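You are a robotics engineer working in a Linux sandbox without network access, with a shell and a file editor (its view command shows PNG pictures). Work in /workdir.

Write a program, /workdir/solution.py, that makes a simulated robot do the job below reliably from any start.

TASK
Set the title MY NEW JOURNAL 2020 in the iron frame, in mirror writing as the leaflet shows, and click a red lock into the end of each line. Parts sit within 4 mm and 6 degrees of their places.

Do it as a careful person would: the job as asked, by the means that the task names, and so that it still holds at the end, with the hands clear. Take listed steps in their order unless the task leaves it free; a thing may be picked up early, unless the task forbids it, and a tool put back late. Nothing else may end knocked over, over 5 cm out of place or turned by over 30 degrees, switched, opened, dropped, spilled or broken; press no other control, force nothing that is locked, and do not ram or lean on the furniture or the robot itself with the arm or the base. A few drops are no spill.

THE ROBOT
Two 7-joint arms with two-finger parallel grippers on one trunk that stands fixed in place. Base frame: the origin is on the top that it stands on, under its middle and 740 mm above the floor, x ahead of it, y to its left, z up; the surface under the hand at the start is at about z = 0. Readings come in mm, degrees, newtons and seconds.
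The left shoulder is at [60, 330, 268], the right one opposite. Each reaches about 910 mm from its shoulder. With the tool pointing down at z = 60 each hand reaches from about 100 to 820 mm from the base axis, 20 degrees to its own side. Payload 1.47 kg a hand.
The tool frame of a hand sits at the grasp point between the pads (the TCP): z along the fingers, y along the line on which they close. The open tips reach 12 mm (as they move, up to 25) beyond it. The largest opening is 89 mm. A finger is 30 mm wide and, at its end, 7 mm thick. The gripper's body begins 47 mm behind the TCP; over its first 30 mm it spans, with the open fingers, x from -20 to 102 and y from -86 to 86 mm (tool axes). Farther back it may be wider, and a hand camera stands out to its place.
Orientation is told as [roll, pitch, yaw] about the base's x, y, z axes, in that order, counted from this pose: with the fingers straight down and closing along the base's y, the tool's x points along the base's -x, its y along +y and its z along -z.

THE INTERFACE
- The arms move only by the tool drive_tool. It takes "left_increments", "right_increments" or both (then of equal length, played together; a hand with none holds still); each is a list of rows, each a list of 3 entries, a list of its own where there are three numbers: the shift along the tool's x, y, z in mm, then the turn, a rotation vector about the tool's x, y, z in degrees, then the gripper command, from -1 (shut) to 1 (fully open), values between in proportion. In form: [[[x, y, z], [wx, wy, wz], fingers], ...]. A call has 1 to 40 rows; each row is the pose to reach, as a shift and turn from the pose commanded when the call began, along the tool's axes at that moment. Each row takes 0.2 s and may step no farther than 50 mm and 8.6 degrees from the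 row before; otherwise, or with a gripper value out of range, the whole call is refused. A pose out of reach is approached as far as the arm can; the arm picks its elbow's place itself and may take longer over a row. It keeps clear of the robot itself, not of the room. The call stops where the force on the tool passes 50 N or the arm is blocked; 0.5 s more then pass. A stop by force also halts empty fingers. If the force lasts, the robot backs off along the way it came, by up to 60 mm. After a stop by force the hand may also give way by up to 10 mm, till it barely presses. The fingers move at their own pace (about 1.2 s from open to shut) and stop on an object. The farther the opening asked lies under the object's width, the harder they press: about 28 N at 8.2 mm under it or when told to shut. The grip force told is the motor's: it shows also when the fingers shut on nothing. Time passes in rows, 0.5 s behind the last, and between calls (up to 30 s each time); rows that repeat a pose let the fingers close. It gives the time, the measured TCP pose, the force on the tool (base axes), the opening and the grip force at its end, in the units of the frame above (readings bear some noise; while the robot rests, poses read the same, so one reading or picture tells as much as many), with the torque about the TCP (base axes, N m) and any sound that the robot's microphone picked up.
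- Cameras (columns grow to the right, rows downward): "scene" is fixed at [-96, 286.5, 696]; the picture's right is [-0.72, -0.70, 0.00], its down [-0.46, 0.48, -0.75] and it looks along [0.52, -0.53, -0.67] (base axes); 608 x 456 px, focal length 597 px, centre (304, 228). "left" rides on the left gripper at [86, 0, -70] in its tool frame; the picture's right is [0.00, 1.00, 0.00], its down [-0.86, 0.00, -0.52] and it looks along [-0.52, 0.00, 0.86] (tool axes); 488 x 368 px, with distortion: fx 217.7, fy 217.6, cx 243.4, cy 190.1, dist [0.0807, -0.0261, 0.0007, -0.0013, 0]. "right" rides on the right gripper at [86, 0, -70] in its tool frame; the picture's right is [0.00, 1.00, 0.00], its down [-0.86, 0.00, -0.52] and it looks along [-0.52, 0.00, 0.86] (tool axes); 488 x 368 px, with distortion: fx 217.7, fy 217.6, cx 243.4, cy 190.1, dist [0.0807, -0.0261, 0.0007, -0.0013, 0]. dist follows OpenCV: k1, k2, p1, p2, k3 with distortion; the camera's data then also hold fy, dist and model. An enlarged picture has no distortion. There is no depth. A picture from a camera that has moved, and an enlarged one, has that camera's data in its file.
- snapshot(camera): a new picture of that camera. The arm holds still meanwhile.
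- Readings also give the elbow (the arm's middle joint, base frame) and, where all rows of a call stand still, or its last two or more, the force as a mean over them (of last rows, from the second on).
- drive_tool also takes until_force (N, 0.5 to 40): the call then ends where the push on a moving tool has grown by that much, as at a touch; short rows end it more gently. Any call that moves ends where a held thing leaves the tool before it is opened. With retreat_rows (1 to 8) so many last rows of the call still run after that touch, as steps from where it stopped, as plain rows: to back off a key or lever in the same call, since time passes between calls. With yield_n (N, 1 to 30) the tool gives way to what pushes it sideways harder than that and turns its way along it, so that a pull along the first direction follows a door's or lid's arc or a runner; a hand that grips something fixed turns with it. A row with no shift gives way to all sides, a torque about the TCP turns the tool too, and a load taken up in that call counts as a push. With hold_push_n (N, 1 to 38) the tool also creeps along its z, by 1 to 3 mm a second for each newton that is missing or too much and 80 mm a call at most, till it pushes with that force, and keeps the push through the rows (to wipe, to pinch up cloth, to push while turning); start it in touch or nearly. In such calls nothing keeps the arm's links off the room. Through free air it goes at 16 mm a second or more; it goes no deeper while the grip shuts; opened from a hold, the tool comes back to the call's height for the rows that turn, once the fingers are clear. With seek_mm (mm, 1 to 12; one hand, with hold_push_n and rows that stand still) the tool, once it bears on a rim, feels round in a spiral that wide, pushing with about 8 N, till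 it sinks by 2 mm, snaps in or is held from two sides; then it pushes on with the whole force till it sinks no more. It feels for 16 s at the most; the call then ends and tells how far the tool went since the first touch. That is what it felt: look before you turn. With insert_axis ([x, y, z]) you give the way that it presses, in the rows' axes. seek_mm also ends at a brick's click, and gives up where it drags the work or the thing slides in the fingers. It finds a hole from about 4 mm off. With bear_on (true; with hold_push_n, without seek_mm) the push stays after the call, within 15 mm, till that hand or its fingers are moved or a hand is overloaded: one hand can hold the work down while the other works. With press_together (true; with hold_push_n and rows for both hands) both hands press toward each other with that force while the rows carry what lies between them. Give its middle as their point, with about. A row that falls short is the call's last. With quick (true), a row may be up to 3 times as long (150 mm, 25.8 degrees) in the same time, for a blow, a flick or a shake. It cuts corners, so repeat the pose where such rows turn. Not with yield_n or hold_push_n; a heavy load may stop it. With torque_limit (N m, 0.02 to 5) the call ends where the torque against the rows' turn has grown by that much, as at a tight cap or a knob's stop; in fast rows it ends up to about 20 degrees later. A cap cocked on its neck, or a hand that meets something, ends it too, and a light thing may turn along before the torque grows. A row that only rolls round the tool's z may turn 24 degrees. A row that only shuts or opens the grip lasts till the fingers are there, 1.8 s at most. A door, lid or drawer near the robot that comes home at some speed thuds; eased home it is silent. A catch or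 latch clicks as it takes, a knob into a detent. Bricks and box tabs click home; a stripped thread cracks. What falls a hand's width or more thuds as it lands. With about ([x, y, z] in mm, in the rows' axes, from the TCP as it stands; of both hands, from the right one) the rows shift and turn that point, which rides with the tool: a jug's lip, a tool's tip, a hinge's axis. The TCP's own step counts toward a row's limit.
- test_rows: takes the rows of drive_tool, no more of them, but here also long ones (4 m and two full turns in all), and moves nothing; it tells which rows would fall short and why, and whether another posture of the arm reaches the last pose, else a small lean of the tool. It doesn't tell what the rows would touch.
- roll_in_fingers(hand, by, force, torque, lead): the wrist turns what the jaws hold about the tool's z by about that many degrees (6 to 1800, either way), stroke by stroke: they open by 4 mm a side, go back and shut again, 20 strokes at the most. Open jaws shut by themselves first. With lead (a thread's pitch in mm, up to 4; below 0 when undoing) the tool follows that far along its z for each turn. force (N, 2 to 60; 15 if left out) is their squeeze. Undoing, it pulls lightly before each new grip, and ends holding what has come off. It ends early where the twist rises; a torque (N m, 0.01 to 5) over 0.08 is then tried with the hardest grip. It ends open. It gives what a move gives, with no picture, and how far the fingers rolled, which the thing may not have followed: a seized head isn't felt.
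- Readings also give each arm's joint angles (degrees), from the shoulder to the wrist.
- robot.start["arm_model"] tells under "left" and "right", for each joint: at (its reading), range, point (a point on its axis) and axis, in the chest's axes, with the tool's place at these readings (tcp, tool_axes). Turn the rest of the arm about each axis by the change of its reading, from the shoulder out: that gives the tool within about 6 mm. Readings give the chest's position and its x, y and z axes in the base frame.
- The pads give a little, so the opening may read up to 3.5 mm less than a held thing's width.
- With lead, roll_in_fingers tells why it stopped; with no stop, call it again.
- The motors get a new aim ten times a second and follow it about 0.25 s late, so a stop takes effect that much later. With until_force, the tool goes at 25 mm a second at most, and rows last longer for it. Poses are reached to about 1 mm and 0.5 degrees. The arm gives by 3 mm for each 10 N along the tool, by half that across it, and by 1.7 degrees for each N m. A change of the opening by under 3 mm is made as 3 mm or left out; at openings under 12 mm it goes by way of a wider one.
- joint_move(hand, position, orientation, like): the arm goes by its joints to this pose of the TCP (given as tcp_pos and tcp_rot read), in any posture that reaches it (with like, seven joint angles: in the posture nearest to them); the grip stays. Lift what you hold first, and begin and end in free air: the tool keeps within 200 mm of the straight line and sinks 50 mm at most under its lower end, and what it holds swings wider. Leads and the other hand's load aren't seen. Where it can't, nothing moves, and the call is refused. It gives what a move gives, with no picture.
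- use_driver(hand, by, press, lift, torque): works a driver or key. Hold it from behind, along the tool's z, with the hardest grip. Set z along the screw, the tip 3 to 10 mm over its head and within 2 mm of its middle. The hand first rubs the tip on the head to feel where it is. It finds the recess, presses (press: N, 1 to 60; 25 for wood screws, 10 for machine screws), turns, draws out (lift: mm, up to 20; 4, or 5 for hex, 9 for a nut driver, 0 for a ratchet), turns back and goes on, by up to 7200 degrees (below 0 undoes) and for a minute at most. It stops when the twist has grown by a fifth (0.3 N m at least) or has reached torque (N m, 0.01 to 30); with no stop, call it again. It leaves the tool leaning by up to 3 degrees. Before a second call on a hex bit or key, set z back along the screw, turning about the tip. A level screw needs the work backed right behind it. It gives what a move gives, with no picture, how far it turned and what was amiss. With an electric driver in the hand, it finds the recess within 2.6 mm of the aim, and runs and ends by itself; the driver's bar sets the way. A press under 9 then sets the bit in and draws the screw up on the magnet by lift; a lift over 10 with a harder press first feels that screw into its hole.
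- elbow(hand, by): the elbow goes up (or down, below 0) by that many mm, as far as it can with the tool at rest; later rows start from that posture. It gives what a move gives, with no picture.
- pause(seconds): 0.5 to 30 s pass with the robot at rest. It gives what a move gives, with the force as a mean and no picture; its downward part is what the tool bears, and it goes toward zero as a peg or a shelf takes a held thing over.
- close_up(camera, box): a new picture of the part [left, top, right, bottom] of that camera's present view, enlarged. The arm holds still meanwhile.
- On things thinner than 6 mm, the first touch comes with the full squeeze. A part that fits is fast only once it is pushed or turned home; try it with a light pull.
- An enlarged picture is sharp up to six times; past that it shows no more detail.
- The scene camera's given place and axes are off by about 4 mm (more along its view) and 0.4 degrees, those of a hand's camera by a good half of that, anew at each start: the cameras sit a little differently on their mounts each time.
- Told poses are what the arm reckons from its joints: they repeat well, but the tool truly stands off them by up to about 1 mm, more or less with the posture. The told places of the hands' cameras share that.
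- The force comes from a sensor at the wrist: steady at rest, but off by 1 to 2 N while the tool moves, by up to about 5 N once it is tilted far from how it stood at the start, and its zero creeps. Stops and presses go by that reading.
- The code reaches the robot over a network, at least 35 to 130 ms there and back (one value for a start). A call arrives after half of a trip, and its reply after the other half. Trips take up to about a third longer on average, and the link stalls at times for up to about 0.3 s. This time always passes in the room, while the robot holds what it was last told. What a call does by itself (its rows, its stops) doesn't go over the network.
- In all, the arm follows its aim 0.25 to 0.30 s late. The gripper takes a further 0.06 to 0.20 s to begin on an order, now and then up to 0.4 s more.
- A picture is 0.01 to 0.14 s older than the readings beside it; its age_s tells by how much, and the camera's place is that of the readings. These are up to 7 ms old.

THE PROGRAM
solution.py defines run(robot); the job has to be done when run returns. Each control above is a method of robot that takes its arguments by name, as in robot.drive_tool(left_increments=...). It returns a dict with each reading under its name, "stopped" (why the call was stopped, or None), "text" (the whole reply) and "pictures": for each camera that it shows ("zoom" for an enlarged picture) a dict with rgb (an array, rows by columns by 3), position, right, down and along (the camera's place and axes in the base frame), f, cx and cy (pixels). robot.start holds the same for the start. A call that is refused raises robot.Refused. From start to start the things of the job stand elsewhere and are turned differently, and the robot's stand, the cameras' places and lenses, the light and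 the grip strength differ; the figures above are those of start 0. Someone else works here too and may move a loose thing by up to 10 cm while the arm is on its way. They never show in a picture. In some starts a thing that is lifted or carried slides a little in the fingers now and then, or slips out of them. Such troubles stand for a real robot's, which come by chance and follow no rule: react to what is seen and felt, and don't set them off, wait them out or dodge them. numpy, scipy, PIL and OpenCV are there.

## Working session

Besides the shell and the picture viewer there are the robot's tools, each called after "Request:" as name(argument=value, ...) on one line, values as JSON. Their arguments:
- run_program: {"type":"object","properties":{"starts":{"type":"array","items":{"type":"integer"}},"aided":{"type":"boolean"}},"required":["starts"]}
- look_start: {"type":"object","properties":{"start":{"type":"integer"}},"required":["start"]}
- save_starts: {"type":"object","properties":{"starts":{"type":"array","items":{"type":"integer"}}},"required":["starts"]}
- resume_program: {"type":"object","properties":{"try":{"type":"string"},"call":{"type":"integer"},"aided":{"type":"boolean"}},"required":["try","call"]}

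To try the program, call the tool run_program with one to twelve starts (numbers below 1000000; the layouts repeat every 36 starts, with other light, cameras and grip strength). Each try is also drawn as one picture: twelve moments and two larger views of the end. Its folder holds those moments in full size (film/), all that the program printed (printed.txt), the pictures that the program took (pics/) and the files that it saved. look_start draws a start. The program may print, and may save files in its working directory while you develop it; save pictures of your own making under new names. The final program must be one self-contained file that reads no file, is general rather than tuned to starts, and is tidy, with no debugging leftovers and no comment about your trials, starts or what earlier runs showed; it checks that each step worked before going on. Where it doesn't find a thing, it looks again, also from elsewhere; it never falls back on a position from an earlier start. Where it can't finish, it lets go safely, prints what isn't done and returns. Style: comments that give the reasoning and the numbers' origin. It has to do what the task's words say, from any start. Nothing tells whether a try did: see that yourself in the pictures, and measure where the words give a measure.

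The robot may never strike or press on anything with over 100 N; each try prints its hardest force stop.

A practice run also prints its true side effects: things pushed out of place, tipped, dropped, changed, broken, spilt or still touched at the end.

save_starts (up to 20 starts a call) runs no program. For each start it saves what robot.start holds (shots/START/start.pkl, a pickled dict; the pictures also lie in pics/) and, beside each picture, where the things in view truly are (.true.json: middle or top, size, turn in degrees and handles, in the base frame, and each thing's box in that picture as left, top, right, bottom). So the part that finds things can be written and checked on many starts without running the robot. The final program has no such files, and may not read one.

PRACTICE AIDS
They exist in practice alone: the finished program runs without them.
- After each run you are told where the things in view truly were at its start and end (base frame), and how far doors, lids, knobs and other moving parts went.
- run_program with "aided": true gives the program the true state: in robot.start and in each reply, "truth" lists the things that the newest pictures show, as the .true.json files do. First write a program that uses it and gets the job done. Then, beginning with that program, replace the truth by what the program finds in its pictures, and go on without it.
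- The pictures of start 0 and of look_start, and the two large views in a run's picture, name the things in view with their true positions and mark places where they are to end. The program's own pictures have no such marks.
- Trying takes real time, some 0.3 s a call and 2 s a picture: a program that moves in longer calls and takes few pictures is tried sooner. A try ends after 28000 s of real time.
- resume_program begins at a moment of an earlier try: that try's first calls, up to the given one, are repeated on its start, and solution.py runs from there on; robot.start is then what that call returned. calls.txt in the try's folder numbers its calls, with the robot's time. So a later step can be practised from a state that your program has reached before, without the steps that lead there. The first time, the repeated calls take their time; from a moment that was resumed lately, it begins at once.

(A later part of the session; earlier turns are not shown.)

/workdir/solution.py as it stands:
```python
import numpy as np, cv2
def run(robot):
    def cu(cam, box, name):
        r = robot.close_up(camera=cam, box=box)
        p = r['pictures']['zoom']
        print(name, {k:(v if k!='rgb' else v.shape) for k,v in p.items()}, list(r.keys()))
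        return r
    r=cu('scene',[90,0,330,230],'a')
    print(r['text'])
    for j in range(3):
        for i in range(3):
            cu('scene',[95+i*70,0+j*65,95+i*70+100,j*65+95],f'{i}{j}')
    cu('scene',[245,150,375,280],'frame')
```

View /workdir/runs/003_start4/film.png

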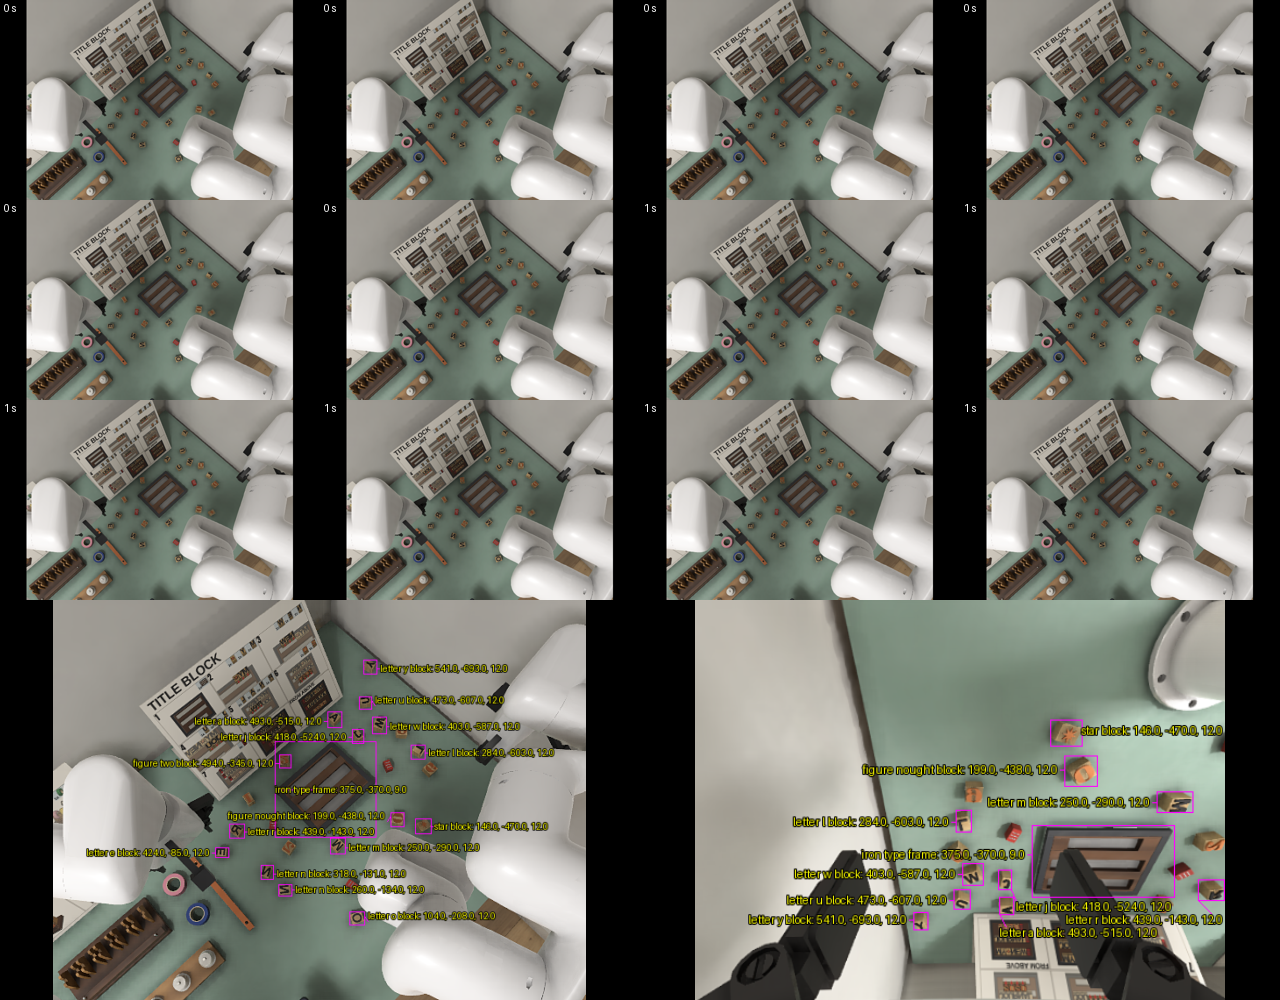

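```bash
cd /workdir; python3 -c "
import cv2, numpy as np, json
# stitch zooms into one big picture and rotate
big=np.zeros((1200,1400,3),np.uint8)
for k in range(2,11):
    j=json.load(open(f'runs/003_start4/pics/{k:03d}_zoom.json')); im=cv2.imread(f'runs/003_start4/pics/{k:03d}_zoom.png')
    ox=int(round(1067.2-j['cx'])); oy=int(round(1094.4-j['cy']))
    big[oy:oy+456,ox:ox+608]=im
cv2.imwrite('v/big.png',big)
"
```

```text
(no output)
```

View /workdir/v/big.png

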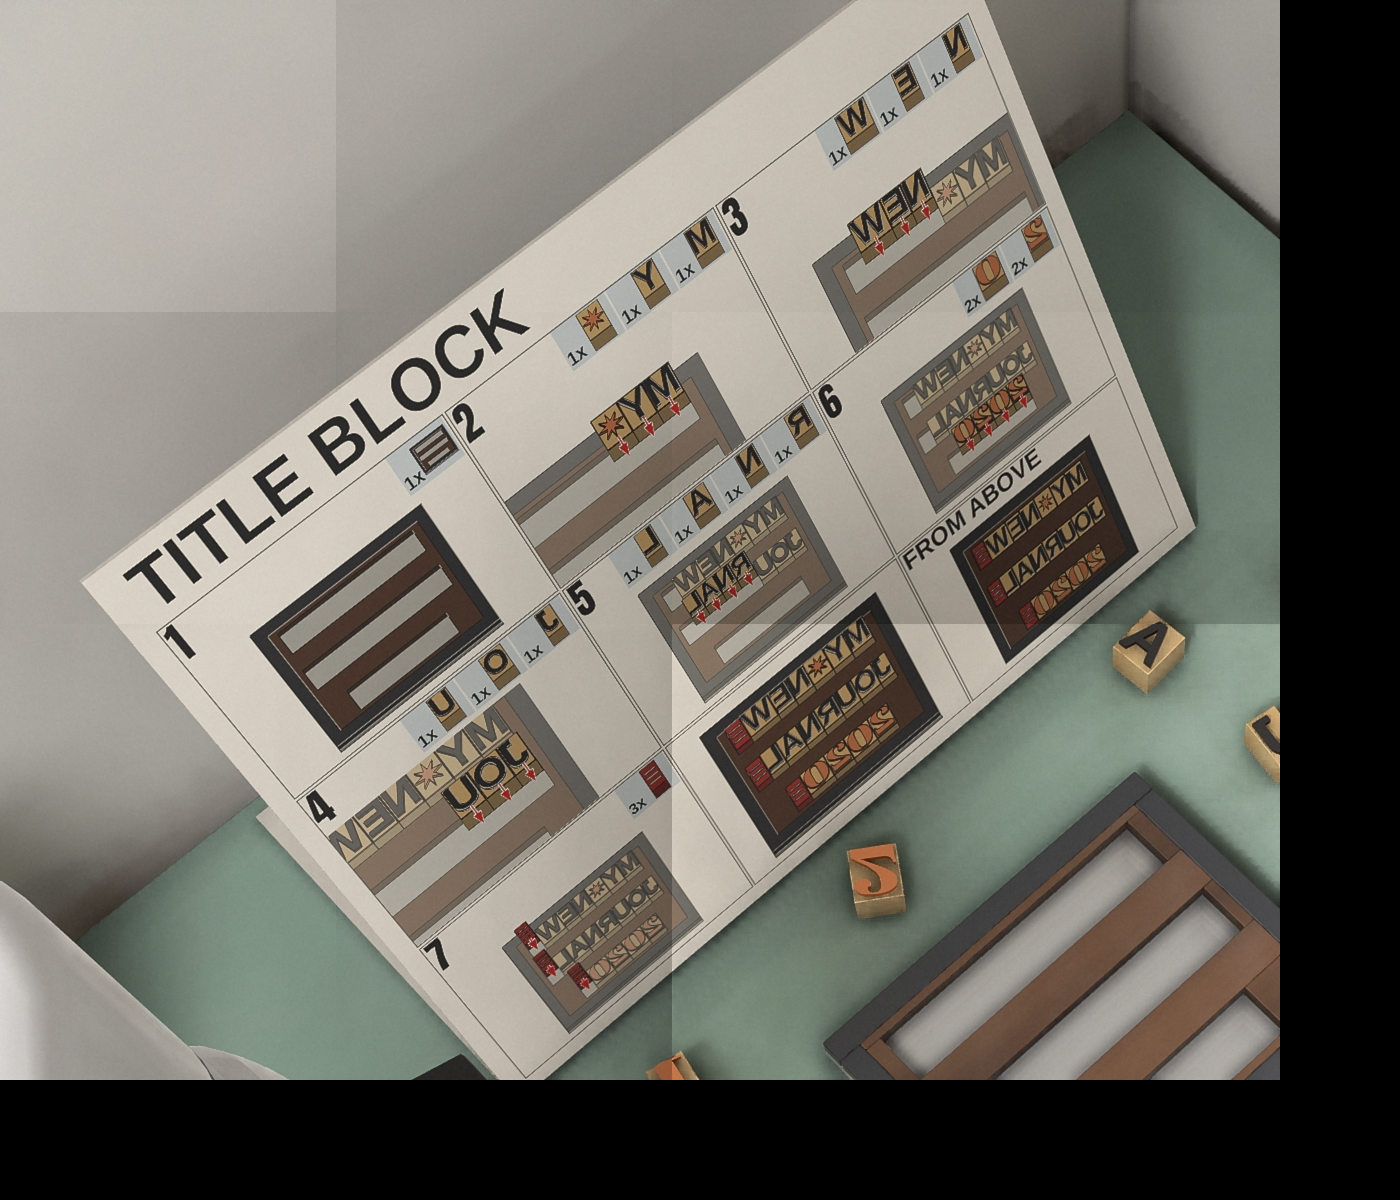

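```bash
cd /workdir; python3 -c "
import cv2, numpy as np, json
big=cv2.imread('v/big.png')
src=np.float32([[157,630],[968,13],[1177,527],[527,1078]])
dst=np.float32([[20,20],[1820,20],[1820,1220],[20,1220]])
H=cv2.getPerspectiveTransform(src,dst)
cv2.imwrite('v/leaf.png',cv2.warpPerspective(big,H,(1840,1240),flags=cv2.INTER_CUBIC))
"
```

```text
(no output)
```

View /workdir/v/leaf.png

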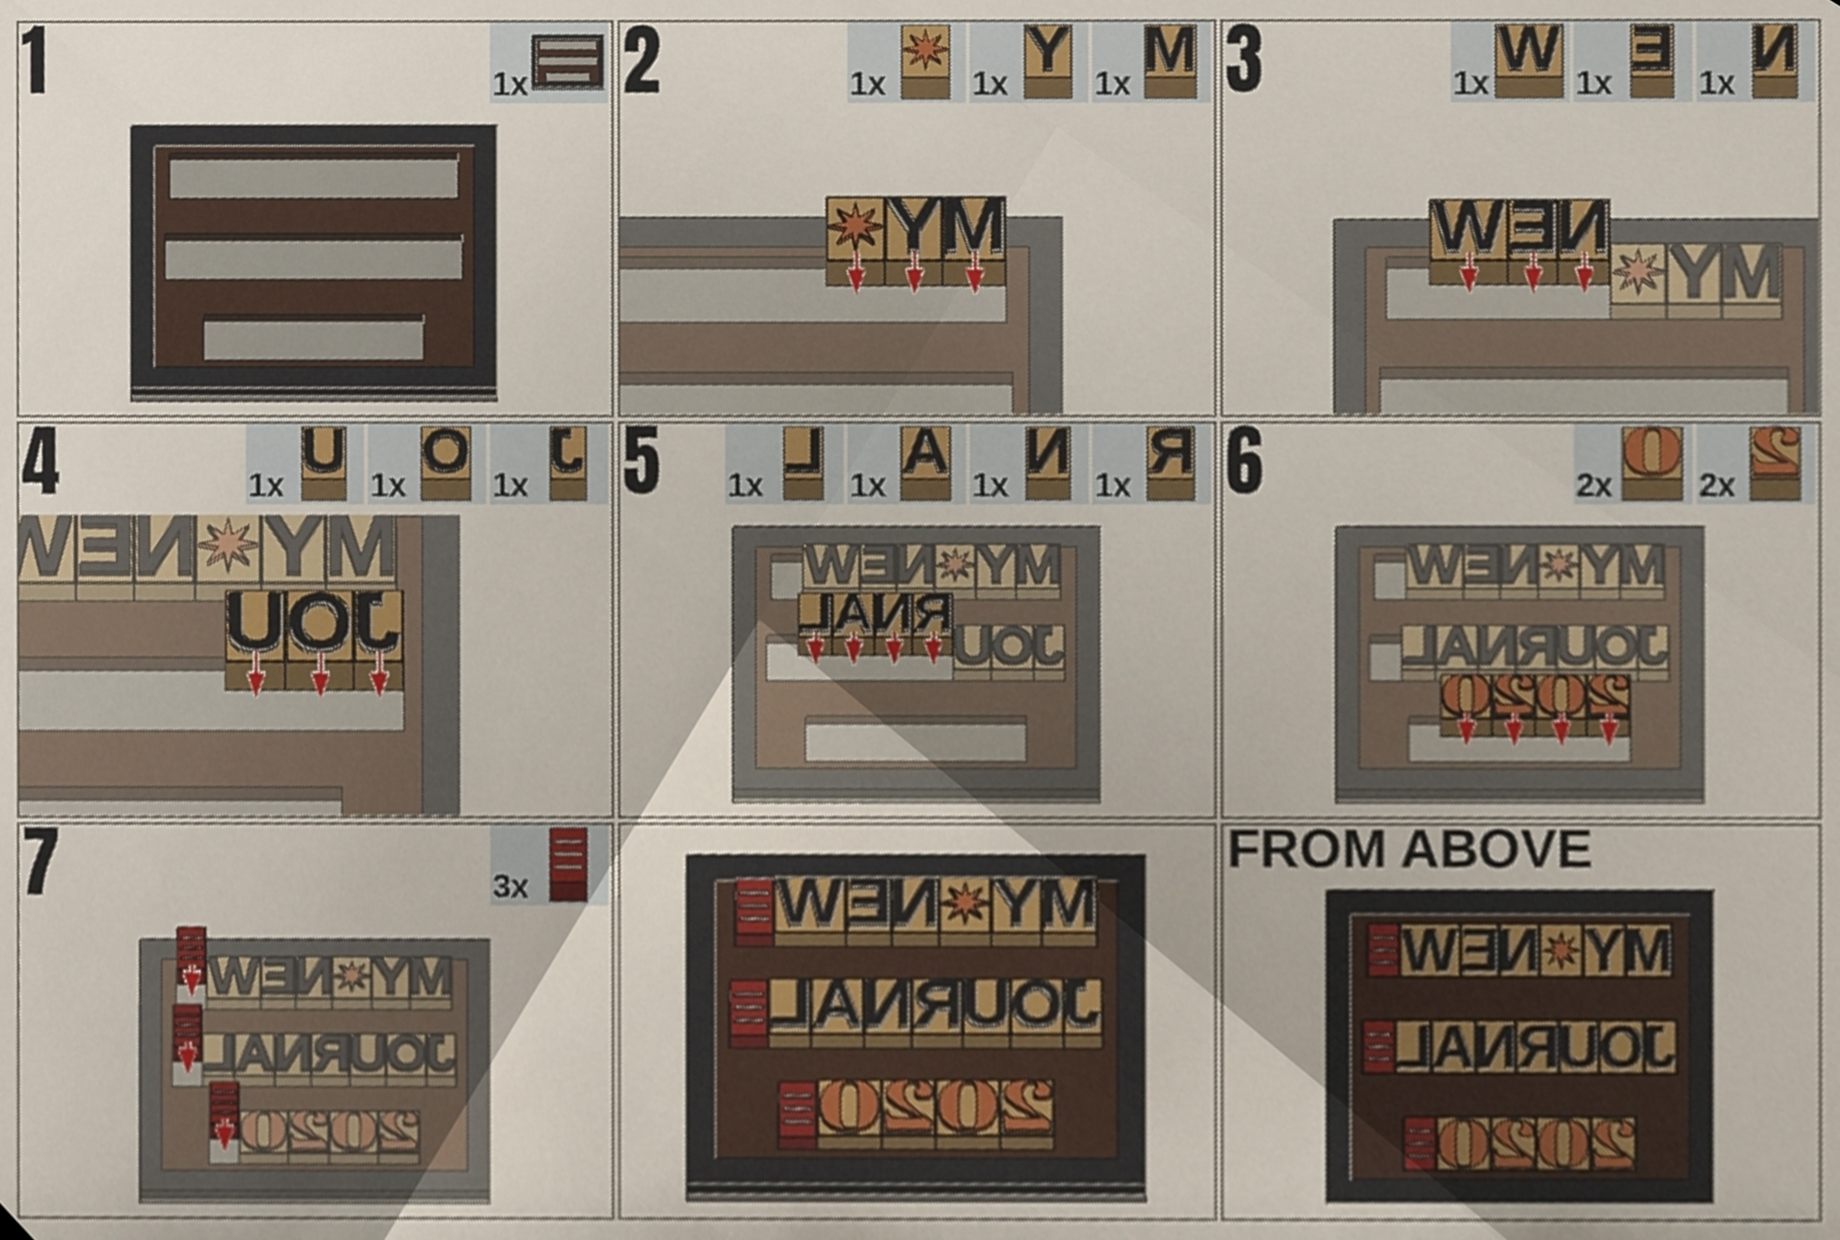

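```bash
cd /workdir; mkdir -p dev; cat > dev/xlib.py <<'EOF'
import numpy as np, cv2, pickle, json, time
from scipy.spatial.transform import Rotation as Rot
R0=np.diag([-1.,1,-1])
def rot(rpy): return Rot.from_euler('xyz',rpy,degrees=True).as_matrix()@R0
class X:
    def __init__(s,robot):
        s.r=robot; s.st=robot.start; s.g={'left':1.,'right':1.}
    def pose(s,h): return np.array(s.st[h+'_tcp_pos']),rot(s.st[h+'_tcp_rot'])
    def rows(s,h,p,rpy,g=None,step=40,turn=8):
        p0,Ra=s.pose(h); g=s.g[h] if g is None else g
        d=Ra.T@(np.array(p,float)-p0); w=Rot.from_matrix(Ra.T@rot(rpy)).as_rotvec(degrees=True)
        n=int(max(1,np.ceil(np.linalg.norm(d)/step),np.ceil(np.linalg.norm(w)/turn)))
        return [[(d*k/n).tolist(),(w*k/n).tolist(),g] for k in range(1,n+1)]
    def go(s,h,p,rpy,g=None,step=40,turn=8,hold=0,**kw):
        rows=s.rows(h,p,rpy,g,step,turn); rows+=[rows[-1]]*hold
        if g is not None: s.g[h]=g
        t=time.time()
        s.st=s.r.drive_tool(**{h+'_increments':rows},**kw)
        s.show(h,'go %s %s (%.1fs)'%(np.round(p,1),rpy,time.time()-t))
        return s.st
    def show(s,h,tag=''):
        st=s.st
        print(tag,'t',st['time_s'],st[h+'_tcp_pos'],st[h+'_tcp_rot'],'F',st[h+'_force'],'T',st[h+'_ft_torque'],'w',st[h+'_gripper_width'],st[h+'_grip_force'],'q',st[h+'_joint angles'],'stop',st['stopped'],list(st.get('pictures',{})))
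    def zoom(s,h,P,rad):
        # close-up centred on base point P covering radius rad mm
        p,Ra=s.pose(h); c=p+Ra@np.array([86,0,-70.]); 
        A=Ra@np.array([[0,1,0],[-.8552,0,-.5182],[-.5182,0,.8552]]).T
        v=A.T@(np.array(P,float)-c); u=217.7*v[:2]/v[2]+[243.4,190.1]; r=217.7*rad/v[2]
        box=[max(0,u[0]-r*1.326),max(0,u[1]-r),min(488,u[0]+r*1.326),min(368,u[1]+r)]
        t=time.time()
        z=s.r.close_up(camera=h,box=[float(b) for b in box])
        print('zoom',np.round(box),z['text'],{k:v for k,v in z['pictures']['zoom'].items() if k in('f','cx','cy')},'%.1fs'%(time.time()-t))
        return z
EOF
cat dev/xlib.py > solution.py; cat >> solution.py <<'EOF'
def run(robot):
    import os; print(os.getcwd(), os.listdir('.'))
    x=X(robot)
    r=x.go('left',[330,300,300],[0,0,0]); print(r['text']); print(r.keys())
    x.go('right',[370,-330,250],[0,0,0])
    for tgt in ([370,-136,150],[156,-434,30],[193,-278,30]):
      for yaw in (0,90,-90):
        rows=x.rows('right',tgt,[0,0,yaw],step=400,turn=100)
        r=robot.test_rows(right_increments=rows); print(tgt,yaw,r)
    x.go('right',[440,-136,200],[0,0,0])
    robot.snapshot(camera='right')
    z=x.zoom('right',[370,-136,10],95); print(z['truth'])
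    x.go('right',[370,-70,200],[0,0,90])
    robot.snapshot(camera='right')
    x.zoom('right',[370,-136,10],110)
    x.go('right',[370,-136,80],[0,0,90],g=-0.4,hold=6)
    robot.snapshot(camera='right')
    x.zoom('right',[370,-190,10],50)
    x.zoom('right',[370,-136,60],30)
    x.go('right',[370,-20,80],[0,0,90])
    x.zoom('right',[370,-70,10],50)
    robot.snapshot(camera='scene')
    robot.close_up(camera='scene',box=[150,150,330,330])
EOF
```

```text
(no output)
```

Request:
run_program(starts=[0], aided=true)

```text
start 0: the program ran to its end; ended at 15 s after 25 calls; force stops 0; side effects: none; picture: runs/004_start0/film.png
truly, at the start (base frame, mm): iron type frame middle [370.0, -136.0, 9.0], turned -89.0 degrees; letter m block middle [233.0, -123.0, 12.0], turned 155.0 degrees; letter y block middle [454.0, -335.0, 12.0], turned -43.0 degrees; star block middle [252.0, -187.0, 12.0], turned 63.0 degrees; letter n block middle [432.0, -10.0, 12.0], turned 82.0 degrees; letter e block middle [487.0, -113.0, 12.0], turned -172.0 degrees; letter w block middle [233.0, -454.0, 12.0], turned -172.0 degrees; letter j block middle [310.0, -323.0, 12.0], turned -62.0 degrees; letter o block middle [284.0, -371.0, 12.0], turned -17.0 degrees; letter u block middle [194.0, -202.0, 12.0], turned 126.0 degrees; letter r block middle [402.0, -286.0, 12.0], turned -151.0 degrees; letter n block middle [193.0, -278.0, 12.0], turned 79.0 degrees; letter a block middle [379.0, -386.0, 12.0], turned -43.0 degrees; letter l block middle [418.0, -438.0, 12.0], turned 129.0 degrees; figure two block middle [156.0, -434.0, 12.0], turned 95.0 degrees; figure nought block middle [312.0, -422.0, 12.0], turned -72.0 degrees
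truly, at the end (base frame, mm): iron type frame middle [370.0, -136.0, 9.0], turned -89.0 degrees; letter m block middle [233.0, -123.0, 12.0], turned 155.0 degrees; letter y block middle [454.0, -335.0, 12.0], turned -43.0 degrees; star block middle [252.0, -187.0, 12.0], turned 63.0 degrees; letter n block middle [432.0, -10.0, 12.0], turned 82.0 degrees; letter e block middle [487.0, -113.0, 12.0], turned -172.0 degrees; letter w block middle [233.0, -454.0, 12.0], turned -172.0 degrees; letter j block middle [310.0, -323.0, 12.0], turned -62.0 degrees; letter o block middle [284.0, -371.0, 12.0], turned -17.0 degrees; letter u block middle [194.0, -202.0, 12.0], turned 126.0 degrees; letter r block middle [402.0, -286.0, 12.0], turned -151.0 degrees; letter n block middle [193.0, -278.0, 12.0], turned 79.0 degrees; letter a block middle [379.0, -386.0, 12.0], turned -43.0 degrees; letter l block middle [418.0, -438.0, 12.0], turned 129.0 degrees; figure two block middle [156.0, -434.0, 12.0], turned 95.0 degrees; figure nought block middle [312.0, -422.0, 12.0], turned -72.0 degrees
, 'foot_top_z': [0.0, 23.0]}, {'name': 'letter w block', 'centre': [233.0, -454.0, 12.0], 'size': [30.0, 26.0, 23.0], 'yaw': -172.0, 'tilt': 0, 'foot_top_z': [0.0, 23.0]}, {'name': 'letter j block', 'centre': [310.0, -323.0, 12.0], 'size': [16.0, 26.0, 23.0], 'yaw': -62.0, 'tilt': 0, 'foot_top_z': [0.0, 23.0]}, {'name': 'letter o block', 'centre': [284.0, -371.0, 12.0], 'size': [22.0, 26.0, 23.0], 'yaw': -17.0, 'tilt': 0, 'foot_top_z': [0.0, 23.0]}, {'name': 'letter u block', 'centre': [194.0, -202.0, 12.0], 'size': [20.0, 26.0, 23.0], 'yaw': 126.0, 'tilt': 0, 'foot_top_z': [0.0, 23.0]}, {'name': 'letter r block', 'centre': [402.0, -286.0, 12.0], 'size': [21.0, 26.0, 23.0], 'yaw': -151.0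, 'tilt': 0, 'foot_top_z': [0.0, 23.0]}, {'name': 'letter n block', 'centre': [193.0, -278.0, 12.0], 'size': [20.0, 26.0, 23.0], 'yaw': 79.0, 'tilt': 0, 'foot_top_z': [0.0, 23.0]}, {'name': 'letter a block', 'centre': [379.0, -386.0, 12.0], 'size': [22.0, 26.0, 23.0], 'yaw': -43.0, 'tilt': 0, 'foot_top_z': [0.0, 23.0]}, {'name': 'letter l block', 'centre': [418.0, -438.0, 12.0], 'size': [18.0, 26.0, 23.0], 'yaw': 129.0, 'tilt': 0, 'foot_top_z': [0.0, 23.0]}, {'name': 'figure two block', 'centre': [156.0, -434.0, 12.0], 'size': [22.0, 26.0, 23.0], 'yaw': 95.0, 'tilt': 0, 'foot_top_z': [0.0, 23.0]}, {'name': 'figure nought block', 'centre': [312.0, -422.0, 12.0], 'size': [27.0, 26.0, 23.0], 'yaw': -72.0, 'tilt': 0, 'foot_top_z': [0.0, 23.0]}]
go [370 -70 200] [0, 0, 90] (1.4s) t 10.3 [369.6, -69.5, 199.9] [-0.1, -0.2, 90.0] F [0.1, 0.0, 0.1] T [0.01, 0.02, 0.0] w 88.7 0.0 q [-36.8, -33.6, 68.2, 131.3, 34.2, 66.5, 102.5] stop None []
zoom [106.   0. 380. 182.] 1.83 times; it has an f, cx and cy of its own {'f': 398.2, 'cx': 243.4, 'cy': 334.4} 0.3s
go [ 370 -136   80] [0, 0, 90] (1.5s) t 13.8 [369.8, -135.8, 79.3] [-0.1, 0.1, 90.1] F [0.0, -0.2, -0.1] T [0.02, -0.01, 0.0] w 26.7 0.1 q [-48.3, -25.4, 82.9, 147.3, 38.4, 42.9, 93.7] stop None []
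zoom [137.  38. 350. 198.] 2.34 times; it has an f, cx and cy of its own {'f': 508.4, 'cx': 243.4, 'cy': 349.2} 0.3s
zoom [171. 185. 315. 293.] 3.43 times; it has an f, cx and cy of its own {'f': 746.7, 'cx': 244.5, 'cy': 21.5} 0.3s
go [370 -20  80] [0, 0, 90] (0.6s) t 15.1 [369.9, -19.8, 80.0] [0.3, 0.0, 90.0] F [0.1, -0.1, -0.1] T [0.02, 0.01, 0.0] w 26.7 0.0 q [-61.6, -30.0, 105.0, 131.8, 40.9, 47.8, 105.4] stop None []
zoom [138.  45. 347. 203.] 2.38 times; it has an f, cx and cy of its own {'f': 517.6, 'cx': 245.2, 'cy': 338.5} 0.4s
```

```bash
cd /workdir; cut -c1-700 runs/004_start0/printed.txt; ls runs/004_start0/pics/*.png; cat > dev/mont.py <<'EOF'
import sys, cv2, numpy as np
def mont(files,out,cols=3,scale=1.0,label=True):
    ims=[cv2.imread(f) if isinstance(f,str) else f for f in files]
    ims=[cv2.resize(i,None,fx=scale,fy=scale,interpolation=cv2.INTER_CUBIC if scale>1 else cv2.INTER_AREA) for i in ims]
    h=max(i.shape[0] for i in ims); w=max(i.shape[1] for i in ims)
    rows=(len(ims)+cols-1)//cols
    M=np.zeros((rows*h,cols*w,3),np.uint8)
    for k,i in enumerate(ims):
        r,c=divmod(k,cols); M[r*h:r*h+i.shape[0],c*w:c*w+i.shape[1]]=i
        if label and isinstance(files[k],str): cv2.putText(M,files[k].split('/')[-1][:-4],(c*w+3,r*h+14),0,0.45,(0,255,255),1)
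    cv2.imwrite(out,M)
if __name__=='__main__':
    mont(sys.argv[4:],sys.argv[1],int(sys.argv[2]),float(sys.argv[3]))
EOF
python3 dev/mont.py v/a.png 3 1 $(ls runs/004_start0/pics/*.png | tail -n +4)
```

```text
/workdir/runs/004_start0 ['.link', 'solution.py', 'printed.txt', 'pics']
go [330 300 300] [0, 0, 0] (1.4s) t 3.0 [330.5, 298.9, 299.5] [0.0, 0.0, 0.0] F [0.1, 0.0, -0.2] T [0.0, 0.01, 0.0] w 88.7 0.2 q [17.0, -41.7, -7.4, 140.1, -5.0, 81.4, -167.9] stop None []
time_s: 3.0
left_tcp_pos: [330.5, 298.9, 299.5]
left_tcp_rot: [0.0, 0.0, 0.0]
left_force: [0.1, 0.0, -0.2]
left_ft_torque: [0.0, 0.01, 0.0]
left_gripper_width: 88.7
left_grip_force: 0.2
left_joint angles: [17.0, -41.7, -7.4, 140.1, -5.0, 81.4, -167.9]
left_elbow: [-87.1, 382.0, 521.0]
right_tcp_pos: [398.2, -356.9, 321.5]
right_tcp_rot: [0.0, 0.0, 0.0]
right_force: [0.0, -0.1, -0.1]
right_ft_torque: [0.02, 0.0, 0.0]
right_gripper_width: 88.7
right_grip_force: 0.0
right_joint angles: [-56.1, -37.1, 37.6, 126.4, 21.6, 84.9, 153.5]
right_elbow: [7.3, -193.2, 527.1]
left joints allow a turn about the tool's z of: [90.0, -360.0]
chest position: [-0.0, -0.1, 267.9]
chest axes: [[1.0, 0.0, 0.0], [0.0, 1.0, 0.0], [0.0, 0.0, 1.0]]
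dict_keys(['stopped', 'text', 'time_s', 'left_tcp_pos', 'left_tcp_rot', 'left_force', 'left_ft_torque', 'left_gripper_width', 'left_grip_force', 'left_joint angles', 'left_elbow', 'right_tcp_pos', 'right_tcp_rot', 'right_force', 'right_ft_torque', 'right_gripper_width', 'right_grip_force', 'right_joint angles', 'right_elbow', "left joints allow a turn about the tool's z of", 'chest position', 'chest axes', 'truth', 'pictures'])
go [ 370 -330  250] [0, 0, 0] (0.6s) t 4.2 [370.0, -330.1, 249.3] [-0.1, 0.0, 0.0] F [0.0, 0.0, -0.2] T [0.01, 0.0, 0.01] w 88.7 0.1 q [-50.5, -44.5, 39.7, 141.5, 27.3, 77.1, 153.6] stop None []
[370, -136, 150] 0 {'stopped': None, 'text': 'every row is in reach', 'every row is in reach': '', 'truth': [{'name': 'iron type frame', 'centre': [370.0, -136.0, 9.0], 'size': [192.0, 153.0, 17.0], 'yaw': -89.0, 'tilt': 0, 'foot_top_z': [0.0, 17.0]}, {'name': 'letter m block', 'centre': [233.0, -123.0, 12.0], 'size': [23.0, 26.0, 23.0], 'yaw': 155.0, 'tilt': 0, 'foot_top_z': [0.0, 23.0]}, {'name': 'letter y block', 'centre': [454.0, -335.0, 12.0], 'size': [21.0, 26.0, 23.0], 'yaw': -43.0, 'tilt': 0, 'foot_top_z': [0.0, 23.0]}, {'name': 'star block', 'centre': [252.0, -187.0, 12.0], 'size': [21.0, 26.0, 23.0], 'yaw': 63.0, 'tilt': 0, 'foot_top_z': [0.0, 23.0]}, {'name': 'letter n block', 'ce
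[370, -136, 150] 90 {'stopped': None, 'text': 'every row is in reach', 'every row is in reach': '', 'truth': [{'name': 'iron type frame', 'centre': [370.0, -136.0, 9.0], 'size': [192.0, 153.0, 17.0], 'yaw': -89.0, 'tilt': 0, 'foot_top_z': [0.0, 17.0]}, {'name': 'letter m block', 'centre': [233.0, -123.0, 12.0], 'size': [23.0, 26.0, 23.0], 'yaw': 155.0, 'tilt': 0, 'foot_top_z': [0.0, 23.0]}, {'name': 'letter y block', 'centre': [454.0, -335.0, 12.0], 'size': [21.0, 26.0, 23.0], 'yaw': -43.0, 'tilt': 0, 'foot_top_z': [0.0, 23.0]}, {'name': 'star block', 'centre': [252.0, -187.0, 12.0], 'size': [21.0, 26.0, 23.0], 'yaw': 63.0, 'tilt': 0, 'foot_top_z': [0.0, 23.0]}, {'name': 'letter n block', 'c
[370, -136, 150] -90 {'stopped': None, 'text': 'right hand would fall short: row 1 (row 1: joint 2, 7 at its end (1 is at the shoulder); short by 107.0 mm and 44.0 degrees; another posture of the arm reaches the last pose)', 'right hand would fall short': 'row 1 (row 1: joint 2, 7 at its end (1 is at the shoulder); short by 107.0 mm and 44.0 degrees; another posture of the arm reaches the last pose)', 'truth': [{'name': 'iron type frame', 'centre': [370.0, -136.0, 9.0], 'size': [192.0, 153.0, 17.0], 'yaw': -89.0, 'tilt': 0, 'foot_top_z': [0.0, 17.0]}, {'name': 'letter m block', 'centre': [233.0, -123.0, 12.0], 'size': [23.0, 26.0, 23.0], 'yaw': 155.0, 'tilt': 0, 'foot_top_z': [0.0, 23.0]}, {
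[156, -434, 30] 0 {'stopped': None, 'text': "right hand would fall short: row 1 (row 1: the arm would meet the robot's body; short by 114.0 mm and 0.0 degrees; another posture of the arm reaches the last pose)", 'right hand would fall short': "row 1 (row 1: the arm would meet the robot's body; short by 114.0 mm and 0.0 degrees; another posture of the arm reaches the last pose)", 'truth': [{'name': 'iron type frame', 'centre': [370.0, -136.0, 9.0], 'size': [192.0, 153.0, 17.0], 'yaw': -89.0, 'tilt': 0, 'foot_top_z': [0.0, 17.0]}, {'name': 'letter m block', 'centre': [233.0, -123.0, 12.0], 'size': [23.0, 26.0, 23.0], 'yaw': 155.0, 'tilt': 0, 'foot_top_z': [0.0, 23.0]}, {'name': 'letter y block
[156, -434, 30] 90 {'stopped': None, 'text': 'right hand would fall short: row 1 (row 1: joint 2, 4 at its end (1 is at the shoulder); short by 58.0 mm and 16.0 degrees; another posture of the arm reaches the last pose)', 'right hand would fall short': 'row 1 (row 1: joint 2, 4 at its end (1 is at the shoulder); short by 58.0 mm and 16.0 degrees; another posture of the arm reaches the last pose)', 'truth': [{'name': 'iron type frame', 'centre': [370.0, -136.0, 9.0], 'size': [192.0, 153.0, 17.0], 'yaw': -89.0, 'tilt': 0, 'foot_top_z': [0.0, 17.0]}, {'name': 'letter m block', 'centre': [233.0, -123.0, 12.0], 'size': [23.0, 26.0, 23.0], 'yaw': 155.0, 'tilt': 0, 'foot_top_z': [0.0, 23.0]}, {'nam
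[156, -434, 30] -90 {'stopped': None, 'text': "right hand would fall short: row 1 (row 1: the arm would meet the robot's body; short by 157.0 mm and 44.0 degrees; another posture of the arm reaches the last pose)", 'right hand would fall short': "row 1 (row 1: the arm would meet the robot's body; short by 157.0 mm and 44.0 degrees; another posture of the arm reaches the last pose)", 'truth': [{'name': 'iron type frame', 'centre': [370.0, -136.0, 9.0], 'size': [192.0, 153.0, 17.0], 'yaw': -89.0, 'tilt': 0, 'foot_top_z': [0.0, 17.0]}, {'name': 'letter m block', 'centre': [233.0, -123.0, 12.0], 'size': [23.0, 26.0, 23.0], 'yaw': 155.0, 'tilt': 0, 'foot_top_z': [0.0, 23.0]}, {'name': 'letter y b
[193, -278, 30] 0 {'stopped': None, 'text': "right hand would fall short: row 1 (row 1: the arm would meet the robot's body; short by 84.0 mm and 0.0 degrees; no clear posture reaches the last pose from here; it does with the tool turned by [-15.0, 0.0, 0.0] degrees about the base axes)", 'right hand would fall short': "row 1 (row 1: the arm would meet the robot's body; short by 84.0 mm and 0.0 degrees; no clear posture reaches the last pose from here; it does with the tool turned by [-15.0, 0.0, 0.0] degrees about the base axes)", 'truth': [{'name': 'iron type frame', 'centre': [370.0, -136.0, 9.0], 'size': [192.0, 153.0, 17.0], 'yaw': -89.0, 'tilt': 0, 'foot_top_z': [0.0, 17.0]}, {'name': 
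[193, -278, 30] 90 {'stopped': None, 'text': "right hand would fall short: row 1 (row 1: the arm would meet the robot's body; short by 94.0 mm and 30.0 degrees; no clear posture reaches the last pose from here; it does with the tool turned by [-11.0, 11.0, 0.0] degrees about the base axes)", 'right hand would fall short': "row 1 (row 1: the arm would meet the robot's body; short by 94.0 mm and 30.0 degrees; no clear posture reaches the last pose from here; it does with the tool turned by [-11.0, 11.0, 0.0] degrees about the base axes)", 'truth': [{'name': 'iron type frame', 'centre': [370.0, -136.0, 9.0], 'size': [192.0, 153.0, 17.0], 'yaw': -89.0, 'tilt': 0, 'foot_top_z': [0.0, 17.0]}, {'na
[193, -278, 30] -90 {'stopped': None, 'text': "right hand would fall short: row 1 (row 1: the arm would meet the robot's body; short by 181.0 mm and 57.0 degrees; no clear posture reaches the last pose from here; it does with the tool turned by [0.0, 15.0, 0.0] degrees about the base axes)", 'right hand would fall short': "row 1 (row 1: the arm would meet the robot's body; short by 181.0 mm and 57.0 degrees; no clear posture reaches the last pose from here; it does with the tool turned by [0.0, 15.0, 0.0] degrees about the base axes)", 'truth': [{'name': 'iron type frame', 'centre': [370.0, -136.0, 9.0], 'size': [192.0, 153.0, 17.0], 'yaw': -89.0, 'tilt': 0, 'foot_top_z': [0.0, 17.0]}, {'nam
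go [ 440 -136  200] [0, 0, 0] (1.1s) t 7.2 [440.7, -136.7, 201.3] [0.0, 0.0, 0.0] F [0.1, 0.1, 0.1] T [-0.02, 0.01, 0.0] w 88.7 0.1 q [-63.8, -46.4, 75.2, 125.0, 46.2, 75.9, 170.9] stop None []
zoom [126.   0. 363. 164.] 2.10 times; it has an f, cx and cy of its own {'f': 457.7, 'cx': 242.1, 'cy': 384.4} 0.3s
[{'name': 'iron type frame', 'centre': [370.0, -136.0, 9.0], 'size': [192.0, 153.0, 17.0], 'yaw': -89.0, 'tilt': 0, 'foot_top_z': [0.0, 17.0]}, {'name': 'letter m block', 'centre': [233.0, -123.0, 12.0], 'size': [23.0, 26.0, 23.0], 'yaw': 155.0, 'tilt': 0, 'foot_top_z': [0.0, 23.0]}, {'name': 'letter y block', 'centre': [454.0, -335.0, 12.0], 'size': [21.0, 26.0, 23.0], 'yaw': -43.0, 'tilt': 0, 'foot_top_z': [0.0, 23.0]}, {'name': 'star block', 'centre': [252.0, -187.0, 12.0], 'size': [21.0, 26.0, 23.0], 'yaw': 63.0, 'tilt': 0, 'foot_top_z': [0.0, 23.0]}, {'name': 'letter n block', 'centre': [432.0, -10.0, 12.0], 'size': [20.0, 26.0, 23.0], 'yaw': 82.0, 'tilt': 0, 'foot_top_z': [0.0, 23.0]},
go [370 -70 200] [0, 0, 90] (1.4s) t 10.3 [369.6, -69.5, 199.9] [-0.1, -0.2, 90.0] F [0.1, 0.0, 0.1] T [0.01, 0.02, 0.0] w 88.7 0.0 q [-36.8, -33.6, 68.2, 131.3, 34.2, 66.5, 102.5] stop None []
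zoom [106.   0. 380. 182.] 1.83 times; it has an f, cx and cy of its own {'f': 398.2, 'cx': 243.4, 'cy': 334.4} 0.3s
go [ 370 -136   80] [0, 0, 90] (1.5s) t 13.8 [369.8, -135.8, 79.3] [-0.1, 0.1, 90.1] F [0.0, -0.2, -0.1] T [0.02, -0.01, 0.0] w 26.7 0.1 q [-48.3, -25.4, 82.9, 147.3, 38.4, 42.9, 93.7] stop None []
zoom [137.  38. 350. 198.] 2.34 times; it has an f, cx and cy of its own {'f': 508.4, 'cx': 243.4, 'cy': 349.2} 0.3s
zoom [171. 185. 315. 293.] 3.43 times; it has an f, cx and cy of its own {'f': 746.7, 'cx': 244.5, 'cy': 21.5} 0.3s
go [370 -20  80] [0, 0, 90] (0.6s) t 15.1 [369.9, -19.8, 80.0] [0.3, 0.0, 90.0] F [0.1, -0.1, -0.1] T [0.02, 0.01, 0.0] w 26.7 0.0 q [-61.6, -30.0, 105.0, 131.8, 40.9, 47.8, 105.4] stop None []
zoom [138.  45. 347. 203.] 2.38 times; it has an f, cx and cy of its own {'f': 517.6, 'cx': 245.2, 'cy': 338.5} 0.4s
runs/004_start0/pics/000_left.png
runs/004_start0/pics/000_right.png
runs/004_start0/pics/000_scene.png
runs/004_start0/pics/014_right.png
runs/004_start0/pics/015_zoom.png
runs/004_start0/pics/017_right.png
runs/004_start0/pics/018_zoom.png
runs/004_start0/pics/021_right.png
runs/004_start0/pics/022_zoom.png
runs/004_start0/pics/023_zoom.png
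runs/004_start0/pics/025_zoom.png
runs/004_start0/pics/026_scene.png
runs/004_start0/pics/027_zoom.png
```

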